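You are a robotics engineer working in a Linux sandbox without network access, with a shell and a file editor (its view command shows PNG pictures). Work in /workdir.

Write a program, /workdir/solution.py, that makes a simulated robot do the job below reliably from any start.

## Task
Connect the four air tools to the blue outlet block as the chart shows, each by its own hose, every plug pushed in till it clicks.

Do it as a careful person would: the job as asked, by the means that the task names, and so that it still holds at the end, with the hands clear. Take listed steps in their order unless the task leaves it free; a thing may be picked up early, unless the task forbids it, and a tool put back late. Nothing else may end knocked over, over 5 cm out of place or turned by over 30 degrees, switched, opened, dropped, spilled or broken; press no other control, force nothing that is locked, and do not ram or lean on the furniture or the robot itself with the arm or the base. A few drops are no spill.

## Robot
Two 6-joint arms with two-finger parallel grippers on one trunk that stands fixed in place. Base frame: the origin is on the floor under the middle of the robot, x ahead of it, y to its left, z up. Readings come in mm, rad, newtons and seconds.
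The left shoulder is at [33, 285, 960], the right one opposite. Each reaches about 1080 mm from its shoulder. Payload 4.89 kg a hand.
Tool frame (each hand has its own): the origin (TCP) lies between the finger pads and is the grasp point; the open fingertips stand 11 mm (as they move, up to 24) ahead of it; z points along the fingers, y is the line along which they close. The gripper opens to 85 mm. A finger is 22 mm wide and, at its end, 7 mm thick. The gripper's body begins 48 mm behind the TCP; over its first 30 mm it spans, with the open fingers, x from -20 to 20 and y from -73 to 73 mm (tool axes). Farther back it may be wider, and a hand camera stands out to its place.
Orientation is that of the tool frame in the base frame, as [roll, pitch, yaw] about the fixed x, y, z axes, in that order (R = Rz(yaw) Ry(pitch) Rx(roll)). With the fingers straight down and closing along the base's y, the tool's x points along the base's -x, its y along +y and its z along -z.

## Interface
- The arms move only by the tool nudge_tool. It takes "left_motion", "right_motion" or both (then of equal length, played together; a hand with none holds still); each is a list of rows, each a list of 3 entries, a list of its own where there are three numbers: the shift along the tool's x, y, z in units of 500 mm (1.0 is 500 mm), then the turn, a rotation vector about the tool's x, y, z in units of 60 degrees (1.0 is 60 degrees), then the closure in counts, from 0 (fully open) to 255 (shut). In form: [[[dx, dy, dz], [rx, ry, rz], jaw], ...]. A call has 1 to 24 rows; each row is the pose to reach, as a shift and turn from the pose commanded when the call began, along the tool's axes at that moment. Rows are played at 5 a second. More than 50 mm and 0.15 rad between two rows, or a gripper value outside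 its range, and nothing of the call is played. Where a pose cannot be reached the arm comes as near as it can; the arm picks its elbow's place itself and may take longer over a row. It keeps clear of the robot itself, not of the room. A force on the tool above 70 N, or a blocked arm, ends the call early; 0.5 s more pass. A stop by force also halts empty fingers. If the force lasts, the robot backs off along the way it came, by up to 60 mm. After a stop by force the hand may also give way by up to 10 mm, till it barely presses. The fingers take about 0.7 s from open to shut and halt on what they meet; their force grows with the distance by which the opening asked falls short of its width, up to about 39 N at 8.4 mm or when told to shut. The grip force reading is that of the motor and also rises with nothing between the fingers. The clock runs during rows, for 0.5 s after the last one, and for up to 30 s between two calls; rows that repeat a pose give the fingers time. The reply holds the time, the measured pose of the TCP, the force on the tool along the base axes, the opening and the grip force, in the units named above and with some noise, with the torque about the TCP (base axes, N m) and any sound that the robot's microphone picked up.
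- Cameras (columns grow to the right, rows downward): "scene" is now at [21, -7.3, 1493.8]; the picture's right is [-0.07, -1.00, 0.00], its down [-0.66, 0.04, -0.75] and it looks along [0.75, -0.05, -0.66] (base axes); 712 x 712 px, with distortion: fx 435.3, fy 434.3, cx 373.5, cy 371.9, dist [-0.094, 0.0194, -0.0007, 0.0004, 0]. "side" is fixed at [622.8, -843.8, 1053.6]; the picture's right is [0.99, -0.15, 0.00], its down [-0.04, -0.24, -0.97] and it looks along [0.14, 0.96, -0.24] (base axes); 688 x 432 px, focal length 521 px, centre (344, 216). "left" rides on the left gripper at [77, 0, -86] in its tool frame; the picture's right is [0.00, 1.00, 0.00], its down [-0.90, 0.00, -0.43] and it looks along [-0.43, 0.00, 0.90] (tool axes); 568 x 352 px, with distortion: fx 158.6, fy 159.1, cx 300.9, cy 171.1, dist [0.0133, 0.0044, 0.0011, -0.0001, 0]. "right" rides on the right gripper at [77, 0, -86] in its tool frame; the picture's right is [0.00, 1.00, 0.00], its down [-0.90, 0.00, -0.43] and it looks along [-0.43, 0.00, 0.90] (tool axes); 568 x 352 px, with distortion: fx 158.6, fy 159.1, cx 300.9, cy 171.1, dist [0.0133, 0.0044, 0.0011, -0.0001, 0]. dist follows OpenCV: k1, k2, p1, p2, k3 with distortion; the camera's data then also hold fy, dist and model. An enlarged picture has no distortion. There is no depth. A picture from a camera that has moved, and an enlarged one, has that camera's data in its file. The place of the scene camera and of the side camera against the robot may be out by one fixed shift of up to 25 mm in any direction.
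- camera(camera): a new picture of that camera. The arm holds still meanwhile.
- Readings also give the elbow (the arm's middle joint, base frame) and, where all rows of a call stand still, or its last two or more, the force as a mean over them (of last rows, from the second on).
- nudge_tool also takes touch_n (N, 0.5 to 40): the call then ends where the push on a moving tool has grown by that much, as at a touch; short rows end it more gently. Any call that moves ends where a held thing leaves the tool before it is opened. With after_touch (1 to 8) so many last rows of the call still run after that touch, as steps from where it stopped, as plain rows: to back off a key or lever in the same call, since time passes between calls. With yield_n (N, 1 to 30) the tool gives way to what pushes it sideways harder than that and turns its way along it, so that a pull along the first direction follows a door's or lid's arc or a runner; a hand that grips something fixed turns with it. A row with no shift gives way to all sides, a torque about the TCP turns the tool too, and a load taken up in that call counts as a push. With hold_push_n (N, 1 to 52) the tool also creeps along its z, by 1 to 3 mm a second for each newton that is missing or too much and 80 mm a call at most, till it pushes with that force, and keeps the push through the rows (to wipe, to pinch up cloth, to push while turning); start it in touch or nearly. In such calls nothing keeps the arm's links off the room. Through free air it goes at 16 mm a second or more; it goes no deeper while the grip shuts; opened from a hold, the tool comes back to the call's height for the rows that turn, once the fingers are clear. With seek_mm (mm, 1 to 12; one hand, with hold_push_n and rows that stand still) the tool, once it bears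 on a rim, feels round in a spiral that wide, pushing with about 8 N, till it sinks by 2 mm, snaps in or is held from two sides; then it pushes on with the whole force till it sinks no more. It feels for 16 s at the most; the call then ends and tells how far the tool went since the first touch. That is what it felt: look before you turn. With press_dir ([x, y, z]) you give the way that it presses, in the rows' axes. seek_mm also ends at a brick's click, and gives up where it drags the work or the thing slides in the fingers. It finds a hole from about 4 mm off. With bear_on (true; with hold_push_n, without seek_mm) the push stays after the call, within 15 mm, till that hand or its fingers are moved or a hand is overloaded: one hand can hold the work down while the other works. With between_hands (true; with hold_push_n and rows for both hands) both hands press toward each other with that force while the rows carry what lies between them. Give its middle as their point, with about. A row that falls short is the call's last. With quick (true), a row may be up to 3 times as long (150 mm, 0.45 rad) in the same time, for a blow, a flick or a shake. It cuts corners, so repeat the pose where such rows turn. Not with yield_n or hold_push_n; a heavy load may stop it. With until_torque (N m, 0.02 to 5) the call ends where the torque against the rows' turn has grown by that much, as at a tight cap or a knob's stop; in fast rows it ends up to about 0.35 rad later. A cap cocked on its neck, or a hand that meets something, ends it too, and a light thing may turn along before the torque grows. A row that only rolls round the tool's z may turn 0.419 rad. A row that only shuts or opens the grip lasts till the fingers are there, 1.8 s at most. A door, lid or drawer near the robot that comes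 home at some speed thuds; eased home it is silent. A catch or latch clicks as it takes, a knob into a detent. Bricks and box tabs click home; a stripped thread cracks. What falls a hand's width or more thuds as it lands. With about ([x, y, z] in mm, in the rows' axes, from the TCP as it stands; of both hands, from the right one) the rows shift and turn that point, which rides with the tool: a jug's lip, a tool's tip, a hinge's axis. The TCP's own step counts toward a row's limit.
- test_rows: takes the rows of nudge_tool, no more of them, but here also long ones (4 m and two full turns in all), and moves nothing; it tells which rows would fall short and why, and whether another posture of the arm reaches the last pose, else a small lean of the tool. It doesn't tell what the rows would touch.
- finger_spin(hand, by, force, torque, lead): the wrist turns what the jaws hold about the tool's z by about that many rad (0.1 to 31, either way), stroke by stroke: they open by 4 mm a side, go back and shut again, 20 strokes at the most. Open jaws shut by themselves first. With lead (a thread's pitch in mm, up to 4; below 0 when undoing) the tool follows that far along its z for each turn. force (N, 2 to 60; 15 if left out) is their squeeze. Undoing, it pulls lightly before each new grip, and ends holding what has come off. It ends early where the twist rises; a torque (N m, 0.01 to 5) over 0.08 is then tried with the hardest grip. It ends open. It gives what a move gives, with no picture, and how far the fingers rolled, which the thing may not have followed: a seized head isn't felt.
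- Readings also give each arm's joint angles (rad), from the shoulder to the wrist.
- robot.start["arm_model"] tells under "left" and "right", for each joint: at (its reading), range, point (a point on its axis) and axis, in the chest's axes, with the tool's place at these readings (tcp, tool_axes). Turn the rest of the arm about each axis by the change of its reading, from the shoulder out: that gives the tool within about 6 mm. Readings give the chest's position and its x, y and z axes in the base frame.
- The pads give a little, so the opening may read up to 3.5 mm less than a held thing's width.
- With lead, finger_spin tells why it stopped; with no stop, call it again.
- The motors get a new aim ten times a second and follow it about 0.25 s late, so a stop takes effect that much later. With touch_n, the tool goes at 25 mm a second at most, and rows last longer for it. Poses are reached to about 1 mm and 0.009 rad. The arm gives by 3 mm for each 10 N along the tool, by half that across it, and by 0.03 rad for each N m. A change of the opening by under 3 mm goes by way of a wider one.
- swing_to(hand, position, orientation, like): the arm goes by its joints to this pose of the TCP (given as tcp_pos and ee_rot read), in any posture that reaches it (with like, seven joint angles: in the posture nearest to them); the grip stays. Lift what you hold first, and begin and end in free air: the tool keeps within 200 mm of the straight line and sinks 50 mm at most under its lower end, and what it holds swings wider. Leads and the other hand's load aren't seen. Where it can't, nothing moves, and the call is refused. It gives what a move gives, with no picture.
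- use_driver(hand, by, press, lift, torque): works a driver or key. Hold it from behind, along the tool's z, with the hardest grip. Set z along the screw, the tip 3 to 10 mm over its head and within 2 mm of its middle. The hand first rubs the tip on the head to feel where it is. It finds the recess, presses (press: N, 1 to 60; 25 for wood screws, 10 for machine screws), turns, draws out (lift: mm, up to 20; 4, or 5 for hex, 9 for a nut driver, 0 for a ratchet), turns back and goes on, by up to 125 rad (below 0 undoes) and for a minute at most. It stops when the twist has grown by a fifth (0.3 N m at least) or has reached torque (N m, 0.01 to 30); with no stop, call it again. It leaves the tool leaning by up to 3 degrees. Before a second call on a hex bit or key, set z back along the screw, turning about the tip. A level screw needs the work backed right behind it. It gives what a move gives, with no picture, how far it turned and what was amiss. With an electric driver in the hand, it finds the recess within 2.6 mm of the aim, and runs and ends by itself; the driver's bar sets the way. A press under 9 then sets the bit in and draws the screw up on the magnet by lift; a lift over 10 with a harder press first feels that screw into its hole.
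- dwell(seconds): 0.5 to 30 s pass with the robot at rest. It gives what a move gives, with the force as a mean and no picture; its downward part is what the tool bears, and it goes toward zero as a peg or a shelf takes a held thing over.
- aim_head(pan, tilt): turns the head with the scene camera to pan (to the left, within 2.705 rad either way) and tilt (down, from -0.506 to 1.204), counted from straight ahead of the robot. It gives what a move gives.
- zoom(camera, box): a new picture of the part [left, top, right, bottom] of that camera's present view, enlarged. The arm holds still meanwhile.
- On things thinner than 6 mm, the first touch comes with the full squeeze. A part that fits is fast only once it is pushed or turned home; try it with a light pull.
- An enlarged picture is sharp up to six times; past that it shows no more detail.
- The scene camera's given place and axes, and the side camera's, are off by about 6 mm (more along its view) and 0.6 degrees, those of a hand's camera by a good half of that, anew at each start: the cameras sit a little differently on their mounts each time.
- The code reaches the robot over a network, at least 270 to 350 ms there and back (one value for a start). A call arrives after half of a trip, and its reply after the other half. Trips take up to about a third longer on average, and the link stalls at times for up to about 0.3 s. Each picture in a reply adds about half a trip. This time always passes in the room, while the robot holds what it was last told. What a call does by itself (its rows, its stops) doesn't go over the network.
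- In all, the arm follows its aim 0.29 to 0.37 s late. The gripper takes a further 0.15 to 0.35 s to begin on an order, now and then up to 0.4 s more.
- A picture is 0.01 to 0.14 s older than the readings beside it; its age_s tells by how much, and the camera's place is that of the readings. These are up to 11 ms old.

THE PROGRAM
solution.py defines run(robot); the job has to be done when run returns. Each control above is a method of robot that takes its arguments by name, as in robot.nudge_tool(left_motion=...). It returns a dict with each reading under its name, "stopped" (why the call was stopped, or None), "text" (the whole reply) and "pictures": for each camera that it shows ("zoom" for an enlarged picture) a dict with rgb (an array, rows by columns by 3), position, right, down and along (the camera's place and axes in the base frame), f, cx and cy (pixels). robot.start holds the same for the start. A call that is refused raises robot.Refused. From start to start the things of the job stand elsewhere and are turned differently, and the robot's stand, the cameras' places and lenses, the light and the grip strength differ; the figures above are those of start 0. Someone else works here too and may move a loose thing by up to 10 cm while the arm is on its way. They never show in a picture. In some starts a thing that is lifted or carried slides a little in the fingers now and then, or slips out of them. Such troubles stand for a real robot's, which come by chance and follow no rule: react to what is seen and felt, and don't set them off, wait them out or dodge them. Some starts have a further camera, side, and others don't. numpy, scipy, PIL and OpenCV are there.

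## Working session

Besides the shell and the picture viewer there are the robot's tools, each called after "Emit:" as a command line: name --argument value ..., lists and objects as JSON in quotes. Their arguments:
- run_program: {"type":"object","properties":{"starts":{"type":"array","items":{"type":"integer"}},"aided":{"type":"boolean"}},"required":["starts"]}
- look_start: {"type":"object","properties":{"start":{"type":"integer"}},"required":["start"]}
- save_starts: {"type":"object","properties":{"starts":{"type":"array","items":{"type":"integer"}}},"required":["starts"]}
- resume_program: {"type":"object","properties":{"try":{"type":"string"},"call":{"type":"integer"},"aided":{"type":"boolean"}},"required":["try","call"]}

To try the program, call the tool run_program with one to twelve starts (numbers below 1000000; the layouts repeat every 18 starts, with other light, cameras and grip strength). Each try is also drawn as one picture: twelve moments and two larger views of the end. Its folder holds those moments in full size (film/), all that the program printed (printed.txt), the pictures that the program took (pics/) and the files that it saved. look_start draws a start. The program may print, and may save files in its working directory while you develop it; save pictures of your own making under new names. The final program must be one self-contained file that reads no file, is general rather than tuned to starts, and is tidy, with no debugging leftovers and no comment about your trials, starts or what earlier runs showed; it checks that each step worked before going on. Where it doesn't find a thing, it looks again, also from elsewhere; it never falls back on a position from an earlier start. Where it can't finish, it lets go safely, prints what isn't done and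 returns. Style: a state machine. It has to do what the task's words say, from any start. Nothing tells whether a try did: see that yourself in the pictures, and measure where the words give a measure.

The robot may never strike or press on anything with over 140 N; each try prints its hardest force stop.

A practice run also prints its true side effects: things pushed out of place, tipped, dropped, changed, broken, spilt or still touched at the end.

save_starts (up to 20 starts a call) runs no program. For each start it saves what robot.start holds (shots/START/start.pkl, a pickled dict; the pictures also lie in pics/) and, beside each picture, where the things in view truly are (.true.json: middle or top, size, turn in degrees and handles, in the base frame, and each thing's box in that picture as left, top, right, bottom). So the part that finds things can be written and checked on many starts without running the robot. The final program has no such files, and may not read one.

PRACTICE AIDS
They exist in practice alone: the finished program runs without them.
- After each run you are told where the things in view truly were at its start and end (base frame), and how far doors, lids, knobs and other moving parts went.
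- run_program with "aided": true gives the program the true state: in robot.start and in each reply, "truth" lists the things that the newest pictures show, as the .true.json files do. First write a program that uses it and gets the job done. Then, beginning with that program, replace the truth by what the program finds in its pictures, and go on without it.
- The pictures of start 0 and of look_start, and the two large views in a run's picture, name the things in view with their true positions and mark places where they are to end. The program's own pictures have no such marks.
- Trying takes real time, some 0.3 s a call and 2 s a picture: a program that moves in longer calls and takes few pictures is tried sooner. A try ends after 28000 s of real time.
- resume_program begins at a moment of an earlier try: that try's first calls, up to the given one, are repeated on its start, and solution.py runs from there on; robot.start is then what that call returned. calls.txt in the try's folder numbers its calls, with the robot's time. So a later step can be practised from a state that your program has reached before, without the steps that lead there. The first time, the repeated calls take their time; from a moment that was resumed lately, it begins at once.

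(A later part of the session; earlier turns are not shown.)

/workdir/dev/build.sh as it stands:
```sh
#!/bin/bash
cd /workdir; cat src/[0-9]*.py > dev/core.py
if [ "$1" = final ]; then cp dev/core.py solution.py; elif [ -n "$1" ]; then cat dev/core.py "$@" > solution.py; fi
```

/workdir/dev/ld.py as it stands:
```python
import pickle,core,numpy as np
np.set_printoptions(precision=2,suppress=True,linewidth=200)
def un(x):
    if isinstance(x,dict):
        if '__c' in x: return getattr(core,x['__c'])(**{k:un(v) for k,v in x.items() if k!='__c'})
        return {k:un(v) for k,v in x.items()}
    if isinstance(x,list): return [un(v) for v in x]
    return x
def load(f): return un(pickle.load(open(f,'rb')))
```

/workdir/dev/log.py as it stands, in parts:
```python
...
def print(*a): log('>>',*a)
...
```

View /workdir/start0/pics/000_scene.png

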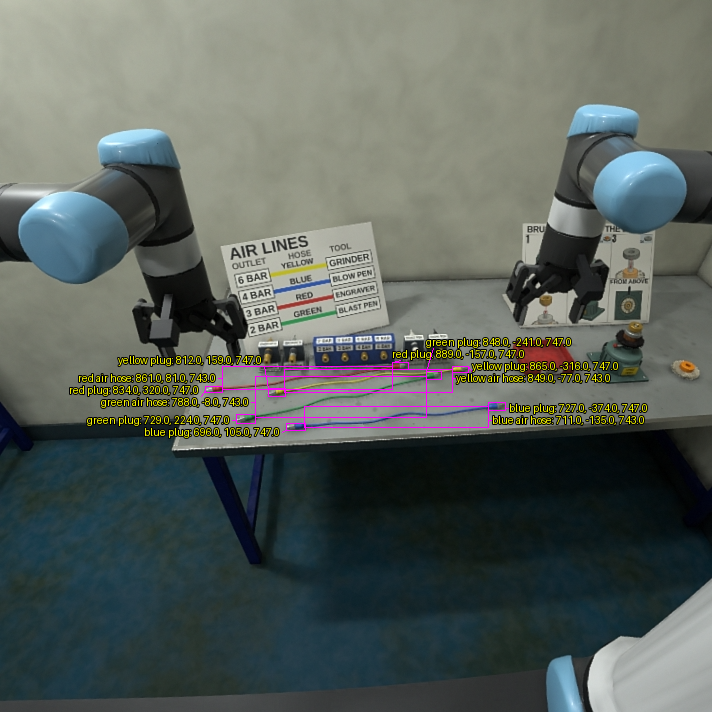

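```bash
cd /workdir/dev; ./build.sh; export OMP_NUM_THREADS=1; python top.py 12.21:0 12.22:0 13.23:0 12.24:0 13.25:0 13.26:0 13.27:0 13.28:0 13.29:0 13.30:0 13.31:0 13.32:0 13.33:0 13.34:0 13.35:0 11.40:0; ls ../shots/0 ../shots/0/pics; cat ../shots/0/pics/*scene.true.json | head -c 1500
```

```text
../shots/0:
pics
start.pkl

../shots/0/pics:
000_left.json
000_left.png
000_left.true.json
000_right.json
000_right.png
000_right.true.json
000_scene.json
000_scene.png
000_scene.true.json
000_side.json
000_side.png
000_side.true.json
{"time_s": 0.0, "things": [{"name": "yellow air hose", "centre": [849.0, -77.0, 743.0], "corners": [[865.0, -296.0, 747.0], [816.0, 140.0, 747.0], [816.0, 140.0, 747.0], [865.0, -296.0, 747.0]], "top_z": 747.0, "box": [284, 369, 452, 392]}, {"name": "yellow plug", "centre": [812.0, 159.0, 747.0], "size": [14.0, 16.0, 44.0], "yaw": 72.0, "tilt": 90, "foot_top_z": [740.0, 754.0], "box": [268, 388, 285, 396]}, {"name": "yellow plug", "centre": [865.0, -316.0, 747.0], "size": [14.0, 16.0, 44.0], "yaw": 56.0, "tilt": 90, "foot_top_z": [740.0, 754.0], "box": [452, 366, 468, 372]}, {"name": "blue air hose", "centre": [711.0, -135.0, 743.0], "corners": [[725.0, -354.0, 747.0], [698.0, 85.0, 747.0], [698.0, 85.0, 747.0], [725.0, -354.0, 747.0]], "top_z": 747.0, "box": [304, 406, 488, 427]}, {"name": "blue plug", "centre": [696.0, 105.0, 747.0], "size": [14.0, 16.0, 44.0], "yaw": 33.0, "tilt": 90, "foot_top_z": [740.0, 754.0], "box": [286, 423, 305, 430]}, {"name": "blue plug", "centre": [727.0, -374.0, 747.0], "size": [14.0, 16.0, 44.0], "yaw": 107.0, "tilt": 90, "foot_top_z": [740.0, 754.0], "box": [488, 402, 505, 410]}, {"name": "red air hose", "centre": [861.0, 81.0, 743.0], "corners": [[886.0, -137.0, 747.0], [836.0, 300.0, 747.0], [836.0, 300.0, 747.0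], [886.0, -137.0, 747.0]], "top_z": 747.0, "box": [222, 366, 392, 389]}, {"name": "red plug", "centre": [834.0, 320.0, 747.0], "size": [14.0, 16.0, 44.0], "yaw": 107.0, "tilt": 90, "foot_top_z": [740.0, 754.0], "box": [205, 386, 222Traceback (most recent call last):
  File "/workdir/dev/top.py", line 30, in <module>
    D=load(f'../runs/{int(r):03d}_start{s}/d.pkl'); S=[]
  File "/workdir/dev/ld.py", line 9, in load
    def load(f): return un(pickle.load(open(f,'rb')))
                        ~~^^^^^^^^^^^^^^^^^^^^^^^^^^^
  File "/workdir/dev/ld.py", line 7, in un
    if isinstance(x,list): return [un(v) for v in x]
                                   ~~^^^
  File "/workdir/dev/ld.py", line 6, in un
    return {k:un(v) for k,v in x.items()}
              ~~^^^
  File "/workdir/dev/ld.py", line 5, in un
    if '__c' in x: return getattr(core,x['__c'])(**{k:un(v) for k,v in x.items() if k!='__c'})
                          ~~~~~~~~~~~~~~~~~~~~~~^^^^^^^^^^^^^^^^^^^^^^^^^^^^^^^^^^^^^^^^^^^^^^
TypeError: Task.__init__() got an unexpected keyword argument 'grip'
```

View /workdir/dev/a.png

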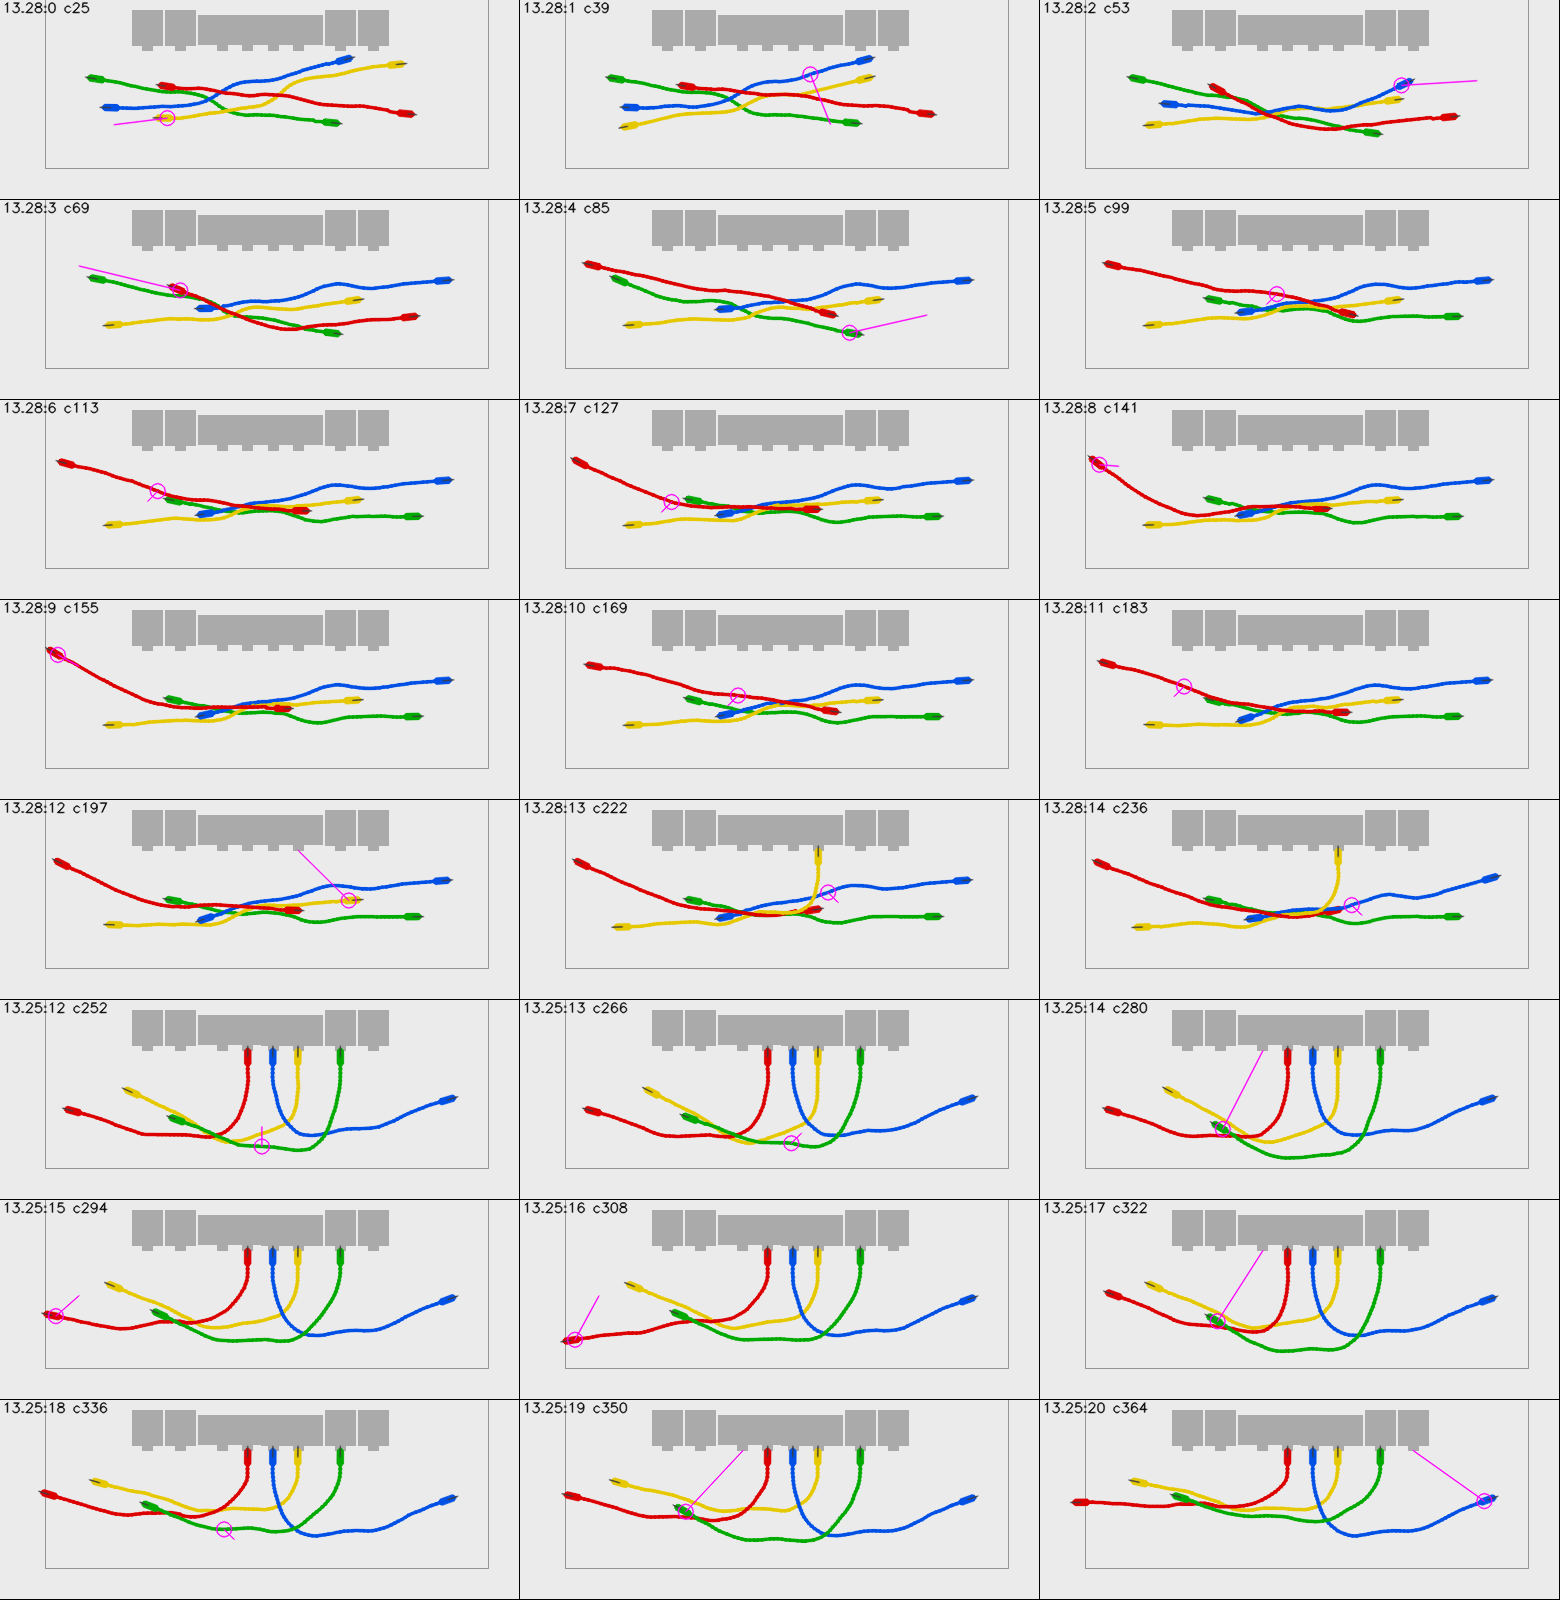

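```bash
cd /workdir/dev; cat > ld.py <<'E'
import pickle,core,numpy as np,dataclasses
np.set_printoptions(precision=2,suppress=True,linewidth=200)
def un(x):
    if isinstance(x,dict):
        if '__c' in x:
            try: return getattr(core,x['__c'])(**{k:un(v) for k,v in x.items() if k!='__c'})
            except TypeError: return None
        return {k:un(v) for k,v in x.items()}
    if isinstance(x,list): return [un(v) for v in x]
    return x
def load(f): return un(pickle.load(open(f,'rb')))
E
export OMP_NUM_THREADS=1; python top.py 8.18:0 7.19:0 7.20:0 12.21:0 12.22:0 13.23:0 12.24:0 13.25:0 13.26:0 13.27:0 13.28:0 13.29:0 13.30:0 13.31:0 13.32:0 13.33:0 13.34:0 13.35:0 || python top.py  12.21:0 12.22:0 13.23:0 12.24:0 13.25:0 13.26:0 13.27:0 13.28:0 13.29:0 13.30:0 13.31:0 13.32:0 13.33:0 13.34:0 13.35:0
```

```text
Traceback (most recent call last):
  File "/workdir/dev/top.py", line 32, in <module>
    if d['kind']=='survey': S.append([d,None])
       ~^^^^^^^^
TypeError: string indices must be integers, not 'str'
```

View /workdir/dev/a.png

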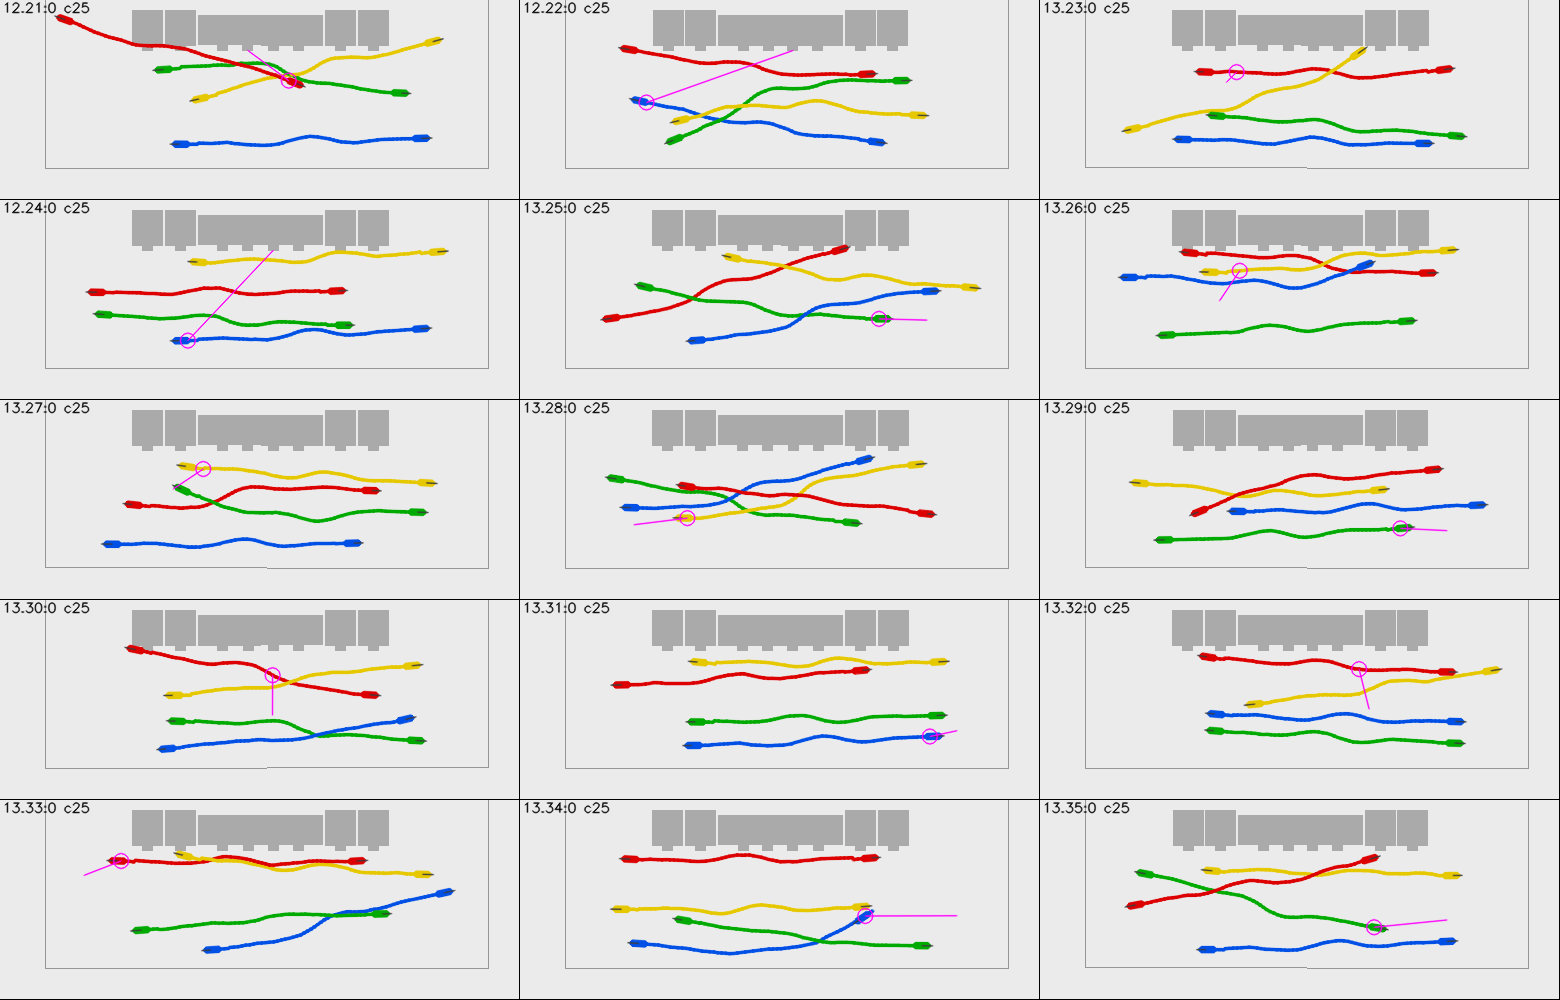

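```bash
cd /workdir/dev; export OMP_NUM_THREADS=1; python top.py 12.21 12.24 ; cp a.png b.png; python top.py 12.22 12.23:0:11
```

```text
(no output)
```

View /workdir/dev/b.png

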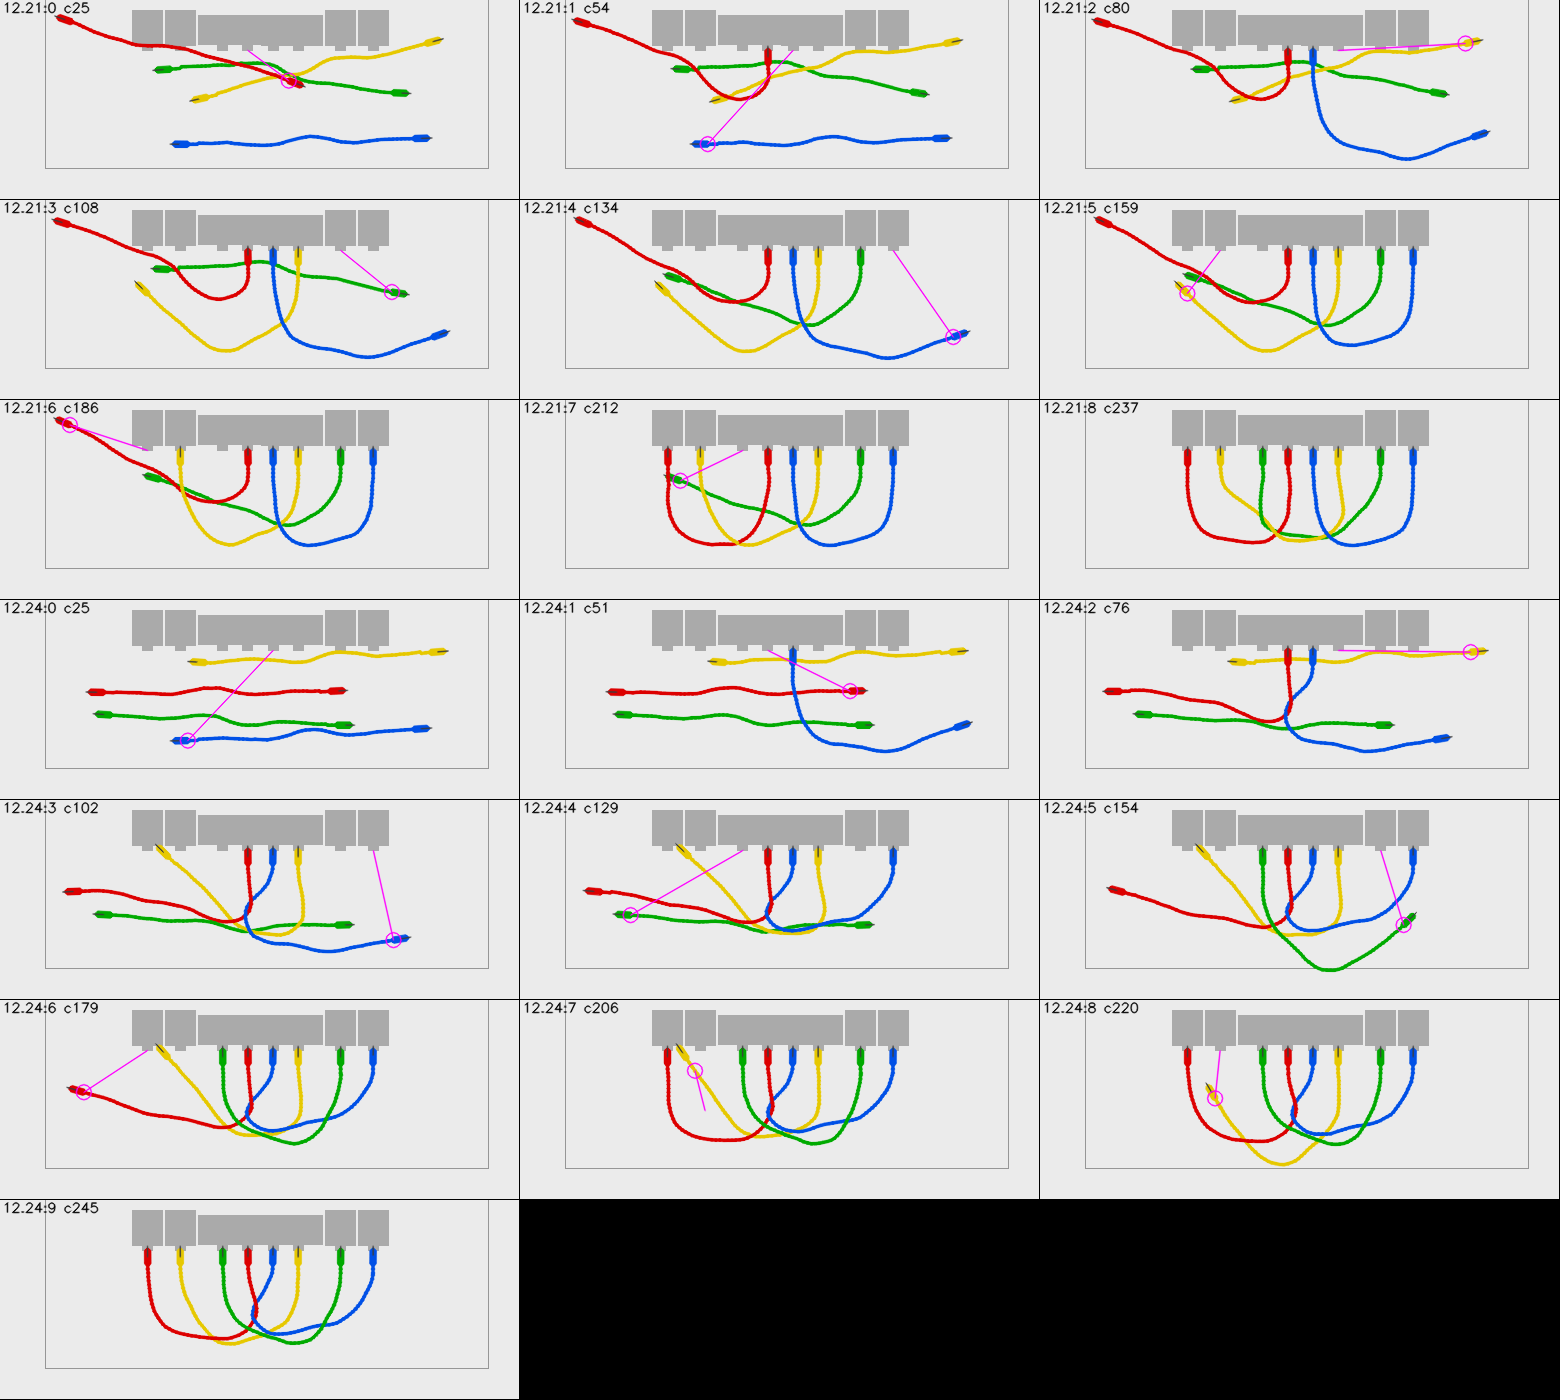

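View /workdir/dev/a.png

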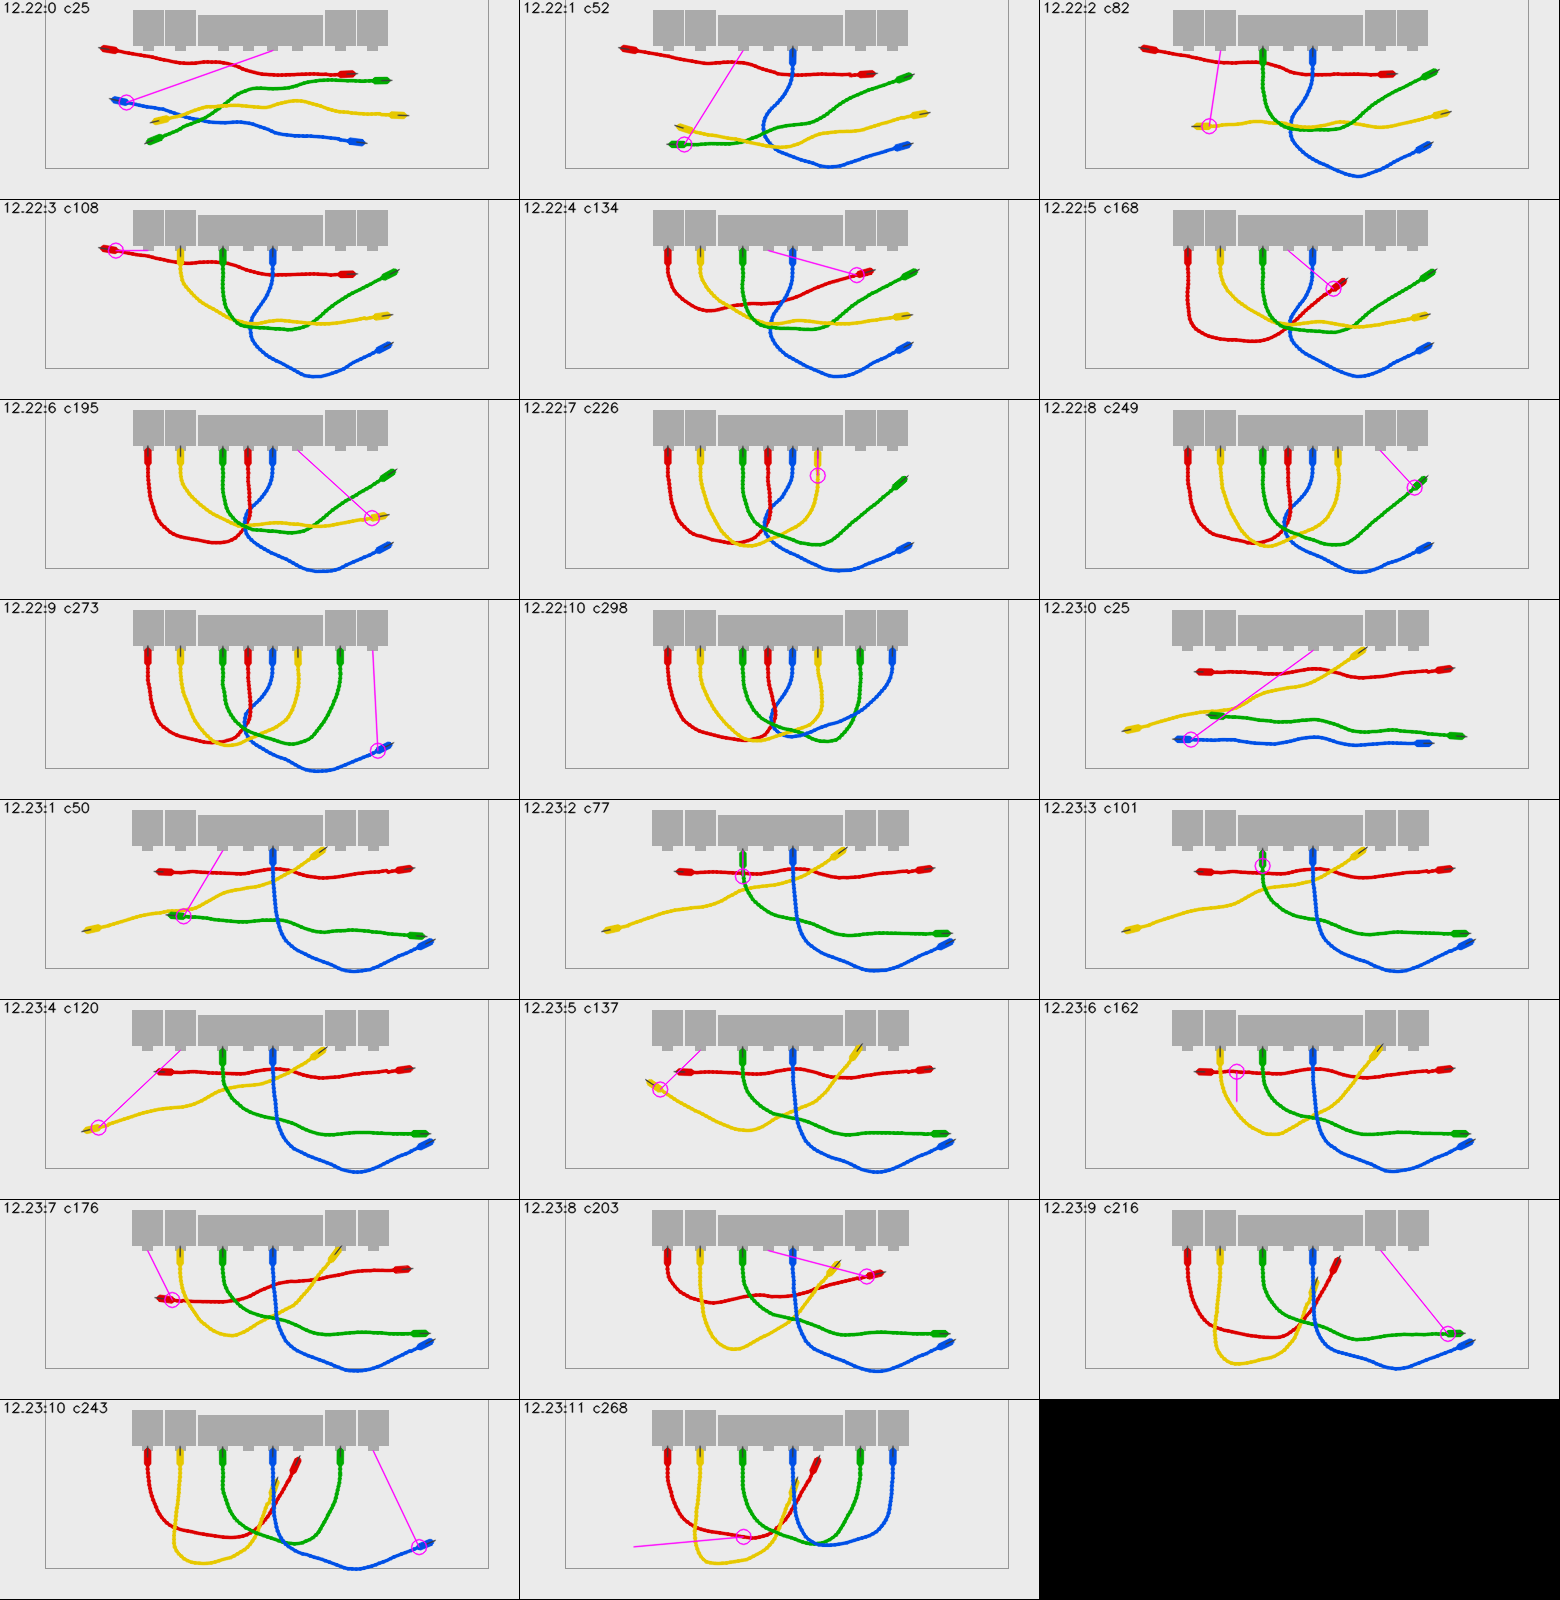

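```bash
cd /workdir/dev; export OMP_NUM_THREADS=1; python top.py 12.26:0:11 13.34:0:2 12.25:0:8; grep -E "TASK|>>" ../runs/012_start26/log.txt | head -24; grep -E "TASK|>>" ../runs/012_start25/log.txt | head -20
```

```text
>> Couplers for each hose, counted from the left: {'yellow': [1, 5], 'blue': [4, 7], 'red': [0, 3], 'green': [2, 6]}
   TASK green 2 left tilt 0 boot [-168.5  253.7   24. ]   
>> The green hose has clicked into coupler 2.
   TASK blue 4 left tilt 0 boot [-54. 329.  24.]   
>> The blue hose has clicked into coupler 4.
   TASK yellow 5 right tilt 0 boot [  -0.6 -281.3   24. ]   
>> The yellow hose has clicked into coupler 5.
   TASK yellow 1 left tilt 0 hose [-43.4 222.7  24. ]   RELOC to [-83.3 242.8  24. ]
   TASK yellow 1 left tilt 0 boot [-69.4 255.9  24. ]   
>> The yellow hose has clicked into coupler 1.
   TASK red 0 right tilt 0 hose [ -41.8 -103.3   24. ]   RELOC to [-202.2 -262.9   24. ]
   TASK red 0 left tilt 0 boot [-65.7  19.3  24. ]   
>> The red hose has clicked into coupler 0.
   TASK blue 7 right tilt 0 boot [-143.4 -338.    24. ]   
>> The blue hose has clicked into coupler 7.
   TASK red 3 right tilt 0 boot [-183.6 -170.    24. ] slide -62  
>> The red hose has clicked into coupler 3.
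   TASK green 6 right tilt 0 hose [-209.4  -63.5   35.1]   RELOC to [-129.5 -143.7   35.1]
   TASK green 6 left tilt 0 hose [-213.4  -48.4   33.1]   RELOC to [-93.4 -68.7  33.1]
   TASK green 6 left tilt 0 hose [-102.1   52.1   47.4]   RELOC to [-61.9 112.   47.4]
   TASK green 2 left tilt 0 boot [-28.1  75.8  61. ]  INMOUTH 
>> The green hose has clicked into coupler 2.
   TASK green 6 left tilt 0 hose [-182.7  -14.5   55.4]   RELOC to [-62.8 -54.7  55.4]
   TASK green 6 left tilt 0 hose [-92.1  78.6  56.4]   RELOC to [-72.   98.6  56.4]
>> Couplers for each hose, counted from the left: {'yellow': [1, 5], 'blue': [4, 7], 'red': [0, 3], 'green': [2, 6]}
   TASK blue 4 left tilt 0 boot [-178.6  154.    24. ]   
>> The blue hose: the plug didn't snap in.
   TASK blue 4 left tilt 0 hose [-50.4 -24.3  59.6]  INMOUTH 
>> The blue hose: the plug came out again.
   TASK blue 4 left tilt 0 boot [-81.1  -1.2  24. ]   
>> The blue hose has clicked into coupler 4.
   TASK green 2 left tilt 0 boot [-75.6 257.7  24. ]   
>> The green hose has clicked into coupler 2.
   TASK red 0 left tilt 0 boot [-133.7  324.4   24. ]   
>> The red hose has clicked into coupler 0.
   TASK yellow 1 right tilt 0 hose [ -56.7 -126.7   24. ]   RELOC to [-176.2 -287.    24. ]
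   TASK red 3 right tilt 0 hose [-48.9 -85.   24. ]   RELOC to [-108.8 -105.2   24. ]
   TASK yellow 1 left tilt 0 boot [-138.7  -98.2   24. ] slide 50  
>> The yellow hose: the fingers didn't close on it alone.
   TASK yellow 5 right tilt 0 boot [ -82.1 -508.8   24. ]   
>> The yellow hose has clicked into coupler 5.
   TASK blue 7 right tilt 0 boot [-116.7 -373.    24. ]   
>> The blue hose: the plug slipped out.
   TASK blue 7 right tilt 0 boot [ -94.2 -333.7   24. ]   
```

View /workdir/dev/a.png

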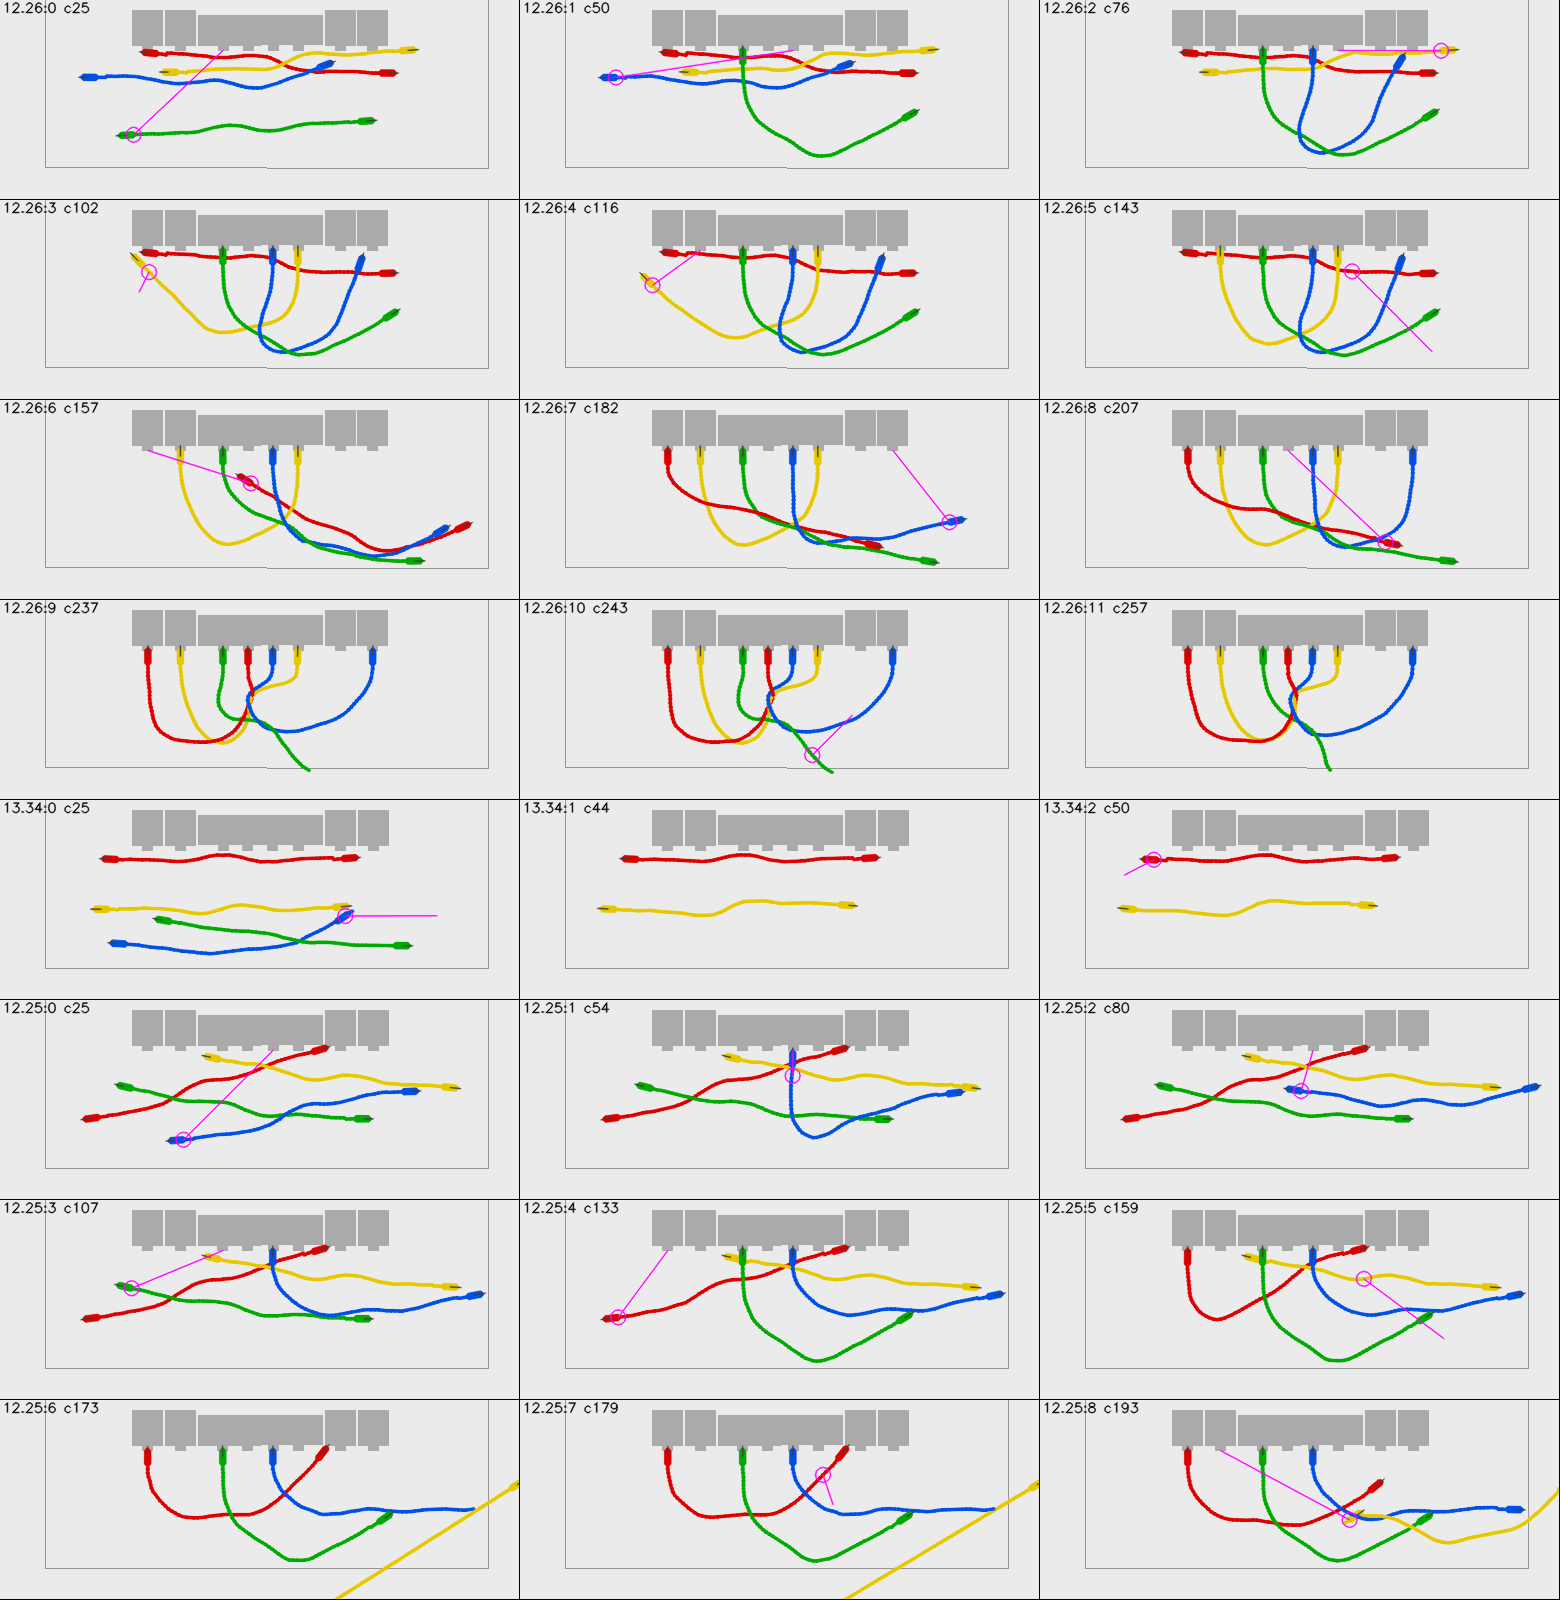

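```bash
cd /workdir/runs/013_start34; ls . film pics | head -80; sed -n '/TASK/,/survey/p' log.txt | head -30
```

```text
.:
calls.txt
d.pkl
film
film.png
log.txt
pics
printed.txt
solution.py

film:
00_0s.png
01_23s.png
02_63s.png
03_92s.png
04_120s.png
05_154s.png
06_209s.png
07_264s.png
08_328s.png
09_408s.png
10_537s.png
11_635s.png

pics:
000_left.json
000_left.png
000_right.json
000_right.png
000_scene.json
000_scene.png
000_side.json
000_side.png
002_scene.json
002_scene.png
003_zoom.json
003_zoom.png
004_zoom.json
004_zoom.png
005_zoom.json
005_zoom.png
006_zoom.json
006_zoom.png
007_zoom.json
007_zoom.png
010_zoom.json
010_zoom.png
011_zoom.json
011_zoom.png
013_zoom.json
013_zoom.png
014_zoom.json
014_zoom.png
017_zoom.json
017_zoom.png
018_zoom.json
018_zoom.png
020_zoom.json
020_zoom.png
021_zoom.json
021_zoom.png
024_zoom.json
024_zoom.png
025_zoom.json
025_zoom.png
027_zoom.json
027_zoom.png
028_zoom.json
028_zoom.png
031_zoom.json
031_zoom.png
050_zoom.json
050_zoom.png
051_zoom.json
051_zoom.png
053_zoom.json
053_zoom.png
054_zoom.json
054_zoom.png
057_zoom.json
   TASK blue 7 right tilt 0 boot [-130.9 -169.5   24. ] slide 17  RELOC to [-130.6 -353.    24. ]
-- approach c25 t26
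   fit approach [-1.8  0.1  0. ] dyaw -0.01 dpitch -0.00 q 0.42
-- take c27 t34
   c28 t40 r 24  [742.1 -94.3 820.1] e [0.1 0.2 0.9] F [-0.2 -0.4 -0.6] gap 14.1   
   c29 t41 r 1  [742.2 -94.4 820. ] e [0.2 0.1 0.8] F [-0.2  0.1 -0.3] gap 14.1   
   c30 t45 r 13 {'touch_n': 8.0} [741.7 -94.  764.3] e [-0.3  0.5  2.6] F [-1.3 -0.1  6.5] gap 14.1   
   c31 t52 r 24 {'touch_n': 10.0} [ 752.6 -112.1  763.8] e [ 0.  -0.2 -3.3] F [-0.3  0.3 -0.5] gap 24.4   
   c32 t54 r 7 {'touch_n': 10.0} [ 751.8 -111.1  764. ] e [-0.1 -0.6 -3.1] F [ 0.1 -0.2  3. ] gap 24.4   
   c33 t55 r 2  [ 751.8 -111.1  764. ] e [-0.1 -0.6 -2.4] F [-0.3 -0.8  2.4] gap 24.4   
   c34 t57 r 3  [ 751.7 -111.1  764.3] e [-0.2 -0.6 -2.1] F [-0.  -0.3  2.9] gap 16.0   
   place [-7.4 -0.  16.4] grip 37.4
-- lay_down c34 t57
   c35 t63 r 24  [ 750.3 -238.1  826.1] e [-0.4 -0.  -3.1] F [-1.1  0.8 -0.3] gap 16.0  thud, thud 
   c36 t66 r 8  [ 751.  -294.1  826.5] e [ 0.4 -1.7 -2.7] F [-0.1  0.5 -0.1] gap 15.6   
   c37 t69 r 13 {'touch_n': 6.0} [ 750.  -293.   764.3] e [-0.6 -0.6  0.1] F [-0.1 -0.3  0.7] gap 15.6 stopped in row 13 (right hand): the force on the tool change  
-- withdraw c37 t69
   c38 t72 r 10  [ 749.2 -293.2  862.5] e [-0.8 -0.3 -2.7] F [ 1.2 -0.2 -1.2] gap 23.3   
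-- survey c38 t72
   TASK red 0 left tilt 0 boot [-18.6 293.4  24. ]   RELOC to [-49.5 353.   24. ]
-- approach c50 t86
   fit approach [-0.1 -0.1  0.1] dyaw 0.07 dpitch -0.00 q 0.82
-- take c52 t92
   c53 t96 l 13 {'touch_n': 8.0} [865.4 350.5 764.2] e [-0.5 -2.8  2.5] F [-0.3  0.1 -0.5] gap 20.9 stopped in row 13 (left hand): the force on the tool changed  
   c54 t98 l 2  [865.3 353.1 764.1] e [-0.6 -0.2 -0.1] F [ 0.9 -1.   1.9] gap 20.9   
   c55 t99 l 3  [865.4 353.4 764.3] e [-0.5  0.1  0.1] F [-0.  -0.4  2.8] gap 15.7   
   place [-6.9 -0.  16.4] grip 40.8
-- lay_down c55 t99
   c56 t102 l 11  [835.2 412.7 828.1] e [ 0.5 -0.5 -1.1] F [-0.8  0.  -0.6] gap 15.7   
   c57 t106 l 13 {'touch_n': 6.0} [834.9 413.5 764.3] e [0.2 0.3 0.1] F [ 0.2 -0.2  1.1] gap 15.7   
```

```bash
cd /workdir/runs; for d in 012_* 013_*; do grep -B7 "landed on something" $d/log.txt | grep -E "TASK|touch_n|fit" | sed "s/^/$d /" | cut -c1-230; done; echo; cat 01[23]_*/log.txt | grep ">> The" | sed 's/The [a-z]* hose//; s/[0-9]//' | sort | uniq -c
```

```text
013_start26    TASK red 3 left tilt 0 boot [-20.7  24.7  61.4]  INMOUTH 
013_start26    fit approach [ 2.6 -0.   0.2] dyaw 0.01 dpitch -0.00 q 0.66
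013_start26    c187 t358 l 12 {'touch_n': 8.0} [761.6  85.6 814.8] e [-0.3  1.5 15. ] F [-1.4 -0.2  2.1] gap 20.8 stopped in row 11 (left hand): the force on the tool changed  
013_start26    TASK red 3 left tilt 0 boot [-19.2  25.2  59.9]  INMOUTH 
013_start26    fit approach [-1.4 -0.2  0.1] dyaw -0.01 dpitch -0.00 q 0.71
013_start26    c197 t375 l 12 {'touch_n': 8.0} [763.8  85.1 813.1] e [ 0.5  0.6 14.7] F [-2.3  0.2  2.2] gap 20.8 stopped in row 12 (left hand): the force on the tool changed  
013_start33    TASK red 3 left tilt 0 hose [-35.1 119.   24. ]   RELOC to [-55.1 138.9  24. ]
013_start33    c129 t261 l 13 {'touch_n': 8.0} [746.8 178.1 769.5] e [-1.3 -1.2  7.8] F [-0.3  0.6 -0.3] gap 14.5 stopped in row 13 (left hand): the force on the tool changed  
013_start33    TASK red 3 left tilt 0 hose [-34.9 118.8  24. ]   RELOC to [-55.  138.8  24. ]
013_start33    c139 t282 l 13 {'touch_n': 8.0} [748.2 179.4 773.1] e [-0.   0.2 11.4] F [-3.4 -0.4  0.9] gap 14.0 stopped in row 12 (left hand): the force on the tool passed   
013_start33    TASK red 3 left tilt 0 hose [-34.6 118.7  24. ]   RELOC to [-54.6 138.6  24. ]
013_start33    c149 t303 l 13 {'touch_n': 8.0} [748.3 178.9 772.4] e [-0.3 -0.1 10.7] F [ 0.8 -0.9 -0.1] gap 13.7 stopped in row 13 (left hand): the force on the tool changed  
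013_start34    TASK red 3 left tilt 0 hose [-37.5 115.6  24. ]   RELOC to [-57.6 135.5  24. ]
013_start34    c113 t200 l 12 {'touch_n': 8.0} [846.4 176.  770.4] e [0.7 0.2 8.7] F [-2.5  0.4 -0.2] gap 13.4 stopped in row 12 (left hand): the force on the tool changed  

    129 >>  has clicked into coupler .
      1 >>  is NOT in couplers [, 3].
      1 >>  is NOT in couplers [, 6].
      1 >>  is NOT in couplers [, 7].
     13 >>  is NOT in couplers [].
     56 >>  is connected.
      9 >> : the fingers didn't close on it alone.
      6 >> : the fingers landed on something.
      1 >> : the fingers met something on the bench.
      2 >> : the plug came out again.
      1 >> : the plug didn't go in.
      4 >> : the plug didn't snap in.
      6 >> : the plug has shifted in the fingers.
      3 >> : the plug slipped out.
```

```bash
cd /workdir/runs; grep -h "touch_n': 8.0" 013_*/log.txt | sed -E 's/.* e \[([^]]*)\] F \[([^]]*)\].*/\1 \2/' | python3 -c "
import sys,numpy as np
A=np.array([[float(v) for v in l.split()] for l in sys.stdin]); print(len(A)); 
for q in (1,5,25,50,75,95,99): print(q,np.percentile(A,q,axis=0).round(1))
"; cat /workdir/start0/pics/000_side.json | head -c 600
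```

```text
196
1 [-1.8 -2.7 -0.7 -2.9 -2.3 -0.3]
5 [-1.2 -1.6  1.1 -2.4 -1.5  0. ]
25 [-0.3 -0.5  2.3 -1.4 -0.4  1.3]
50 [ 0.2  0.   2.5 -0.8  0.   4. ]
75 [ 0.6  0.6  2.6 -0.2  0.6  5.4]
95 [1.6 1.6 2.8 0.6 1.4 6.8]
99 [ 2.5  3.  11.6  1.1  2.9  7.4]
{"position": [622.8, -843.8, 1053.6], "right": [0.9889, -0.1484, 0.0], "down": [-0.0354, -0.2358, -0.9712], "along": [0.1441, 0.9604, -0.2384], "f": 521.4, "cx": 344.0, "cy": 216.0, "age_s": 0.053}
```

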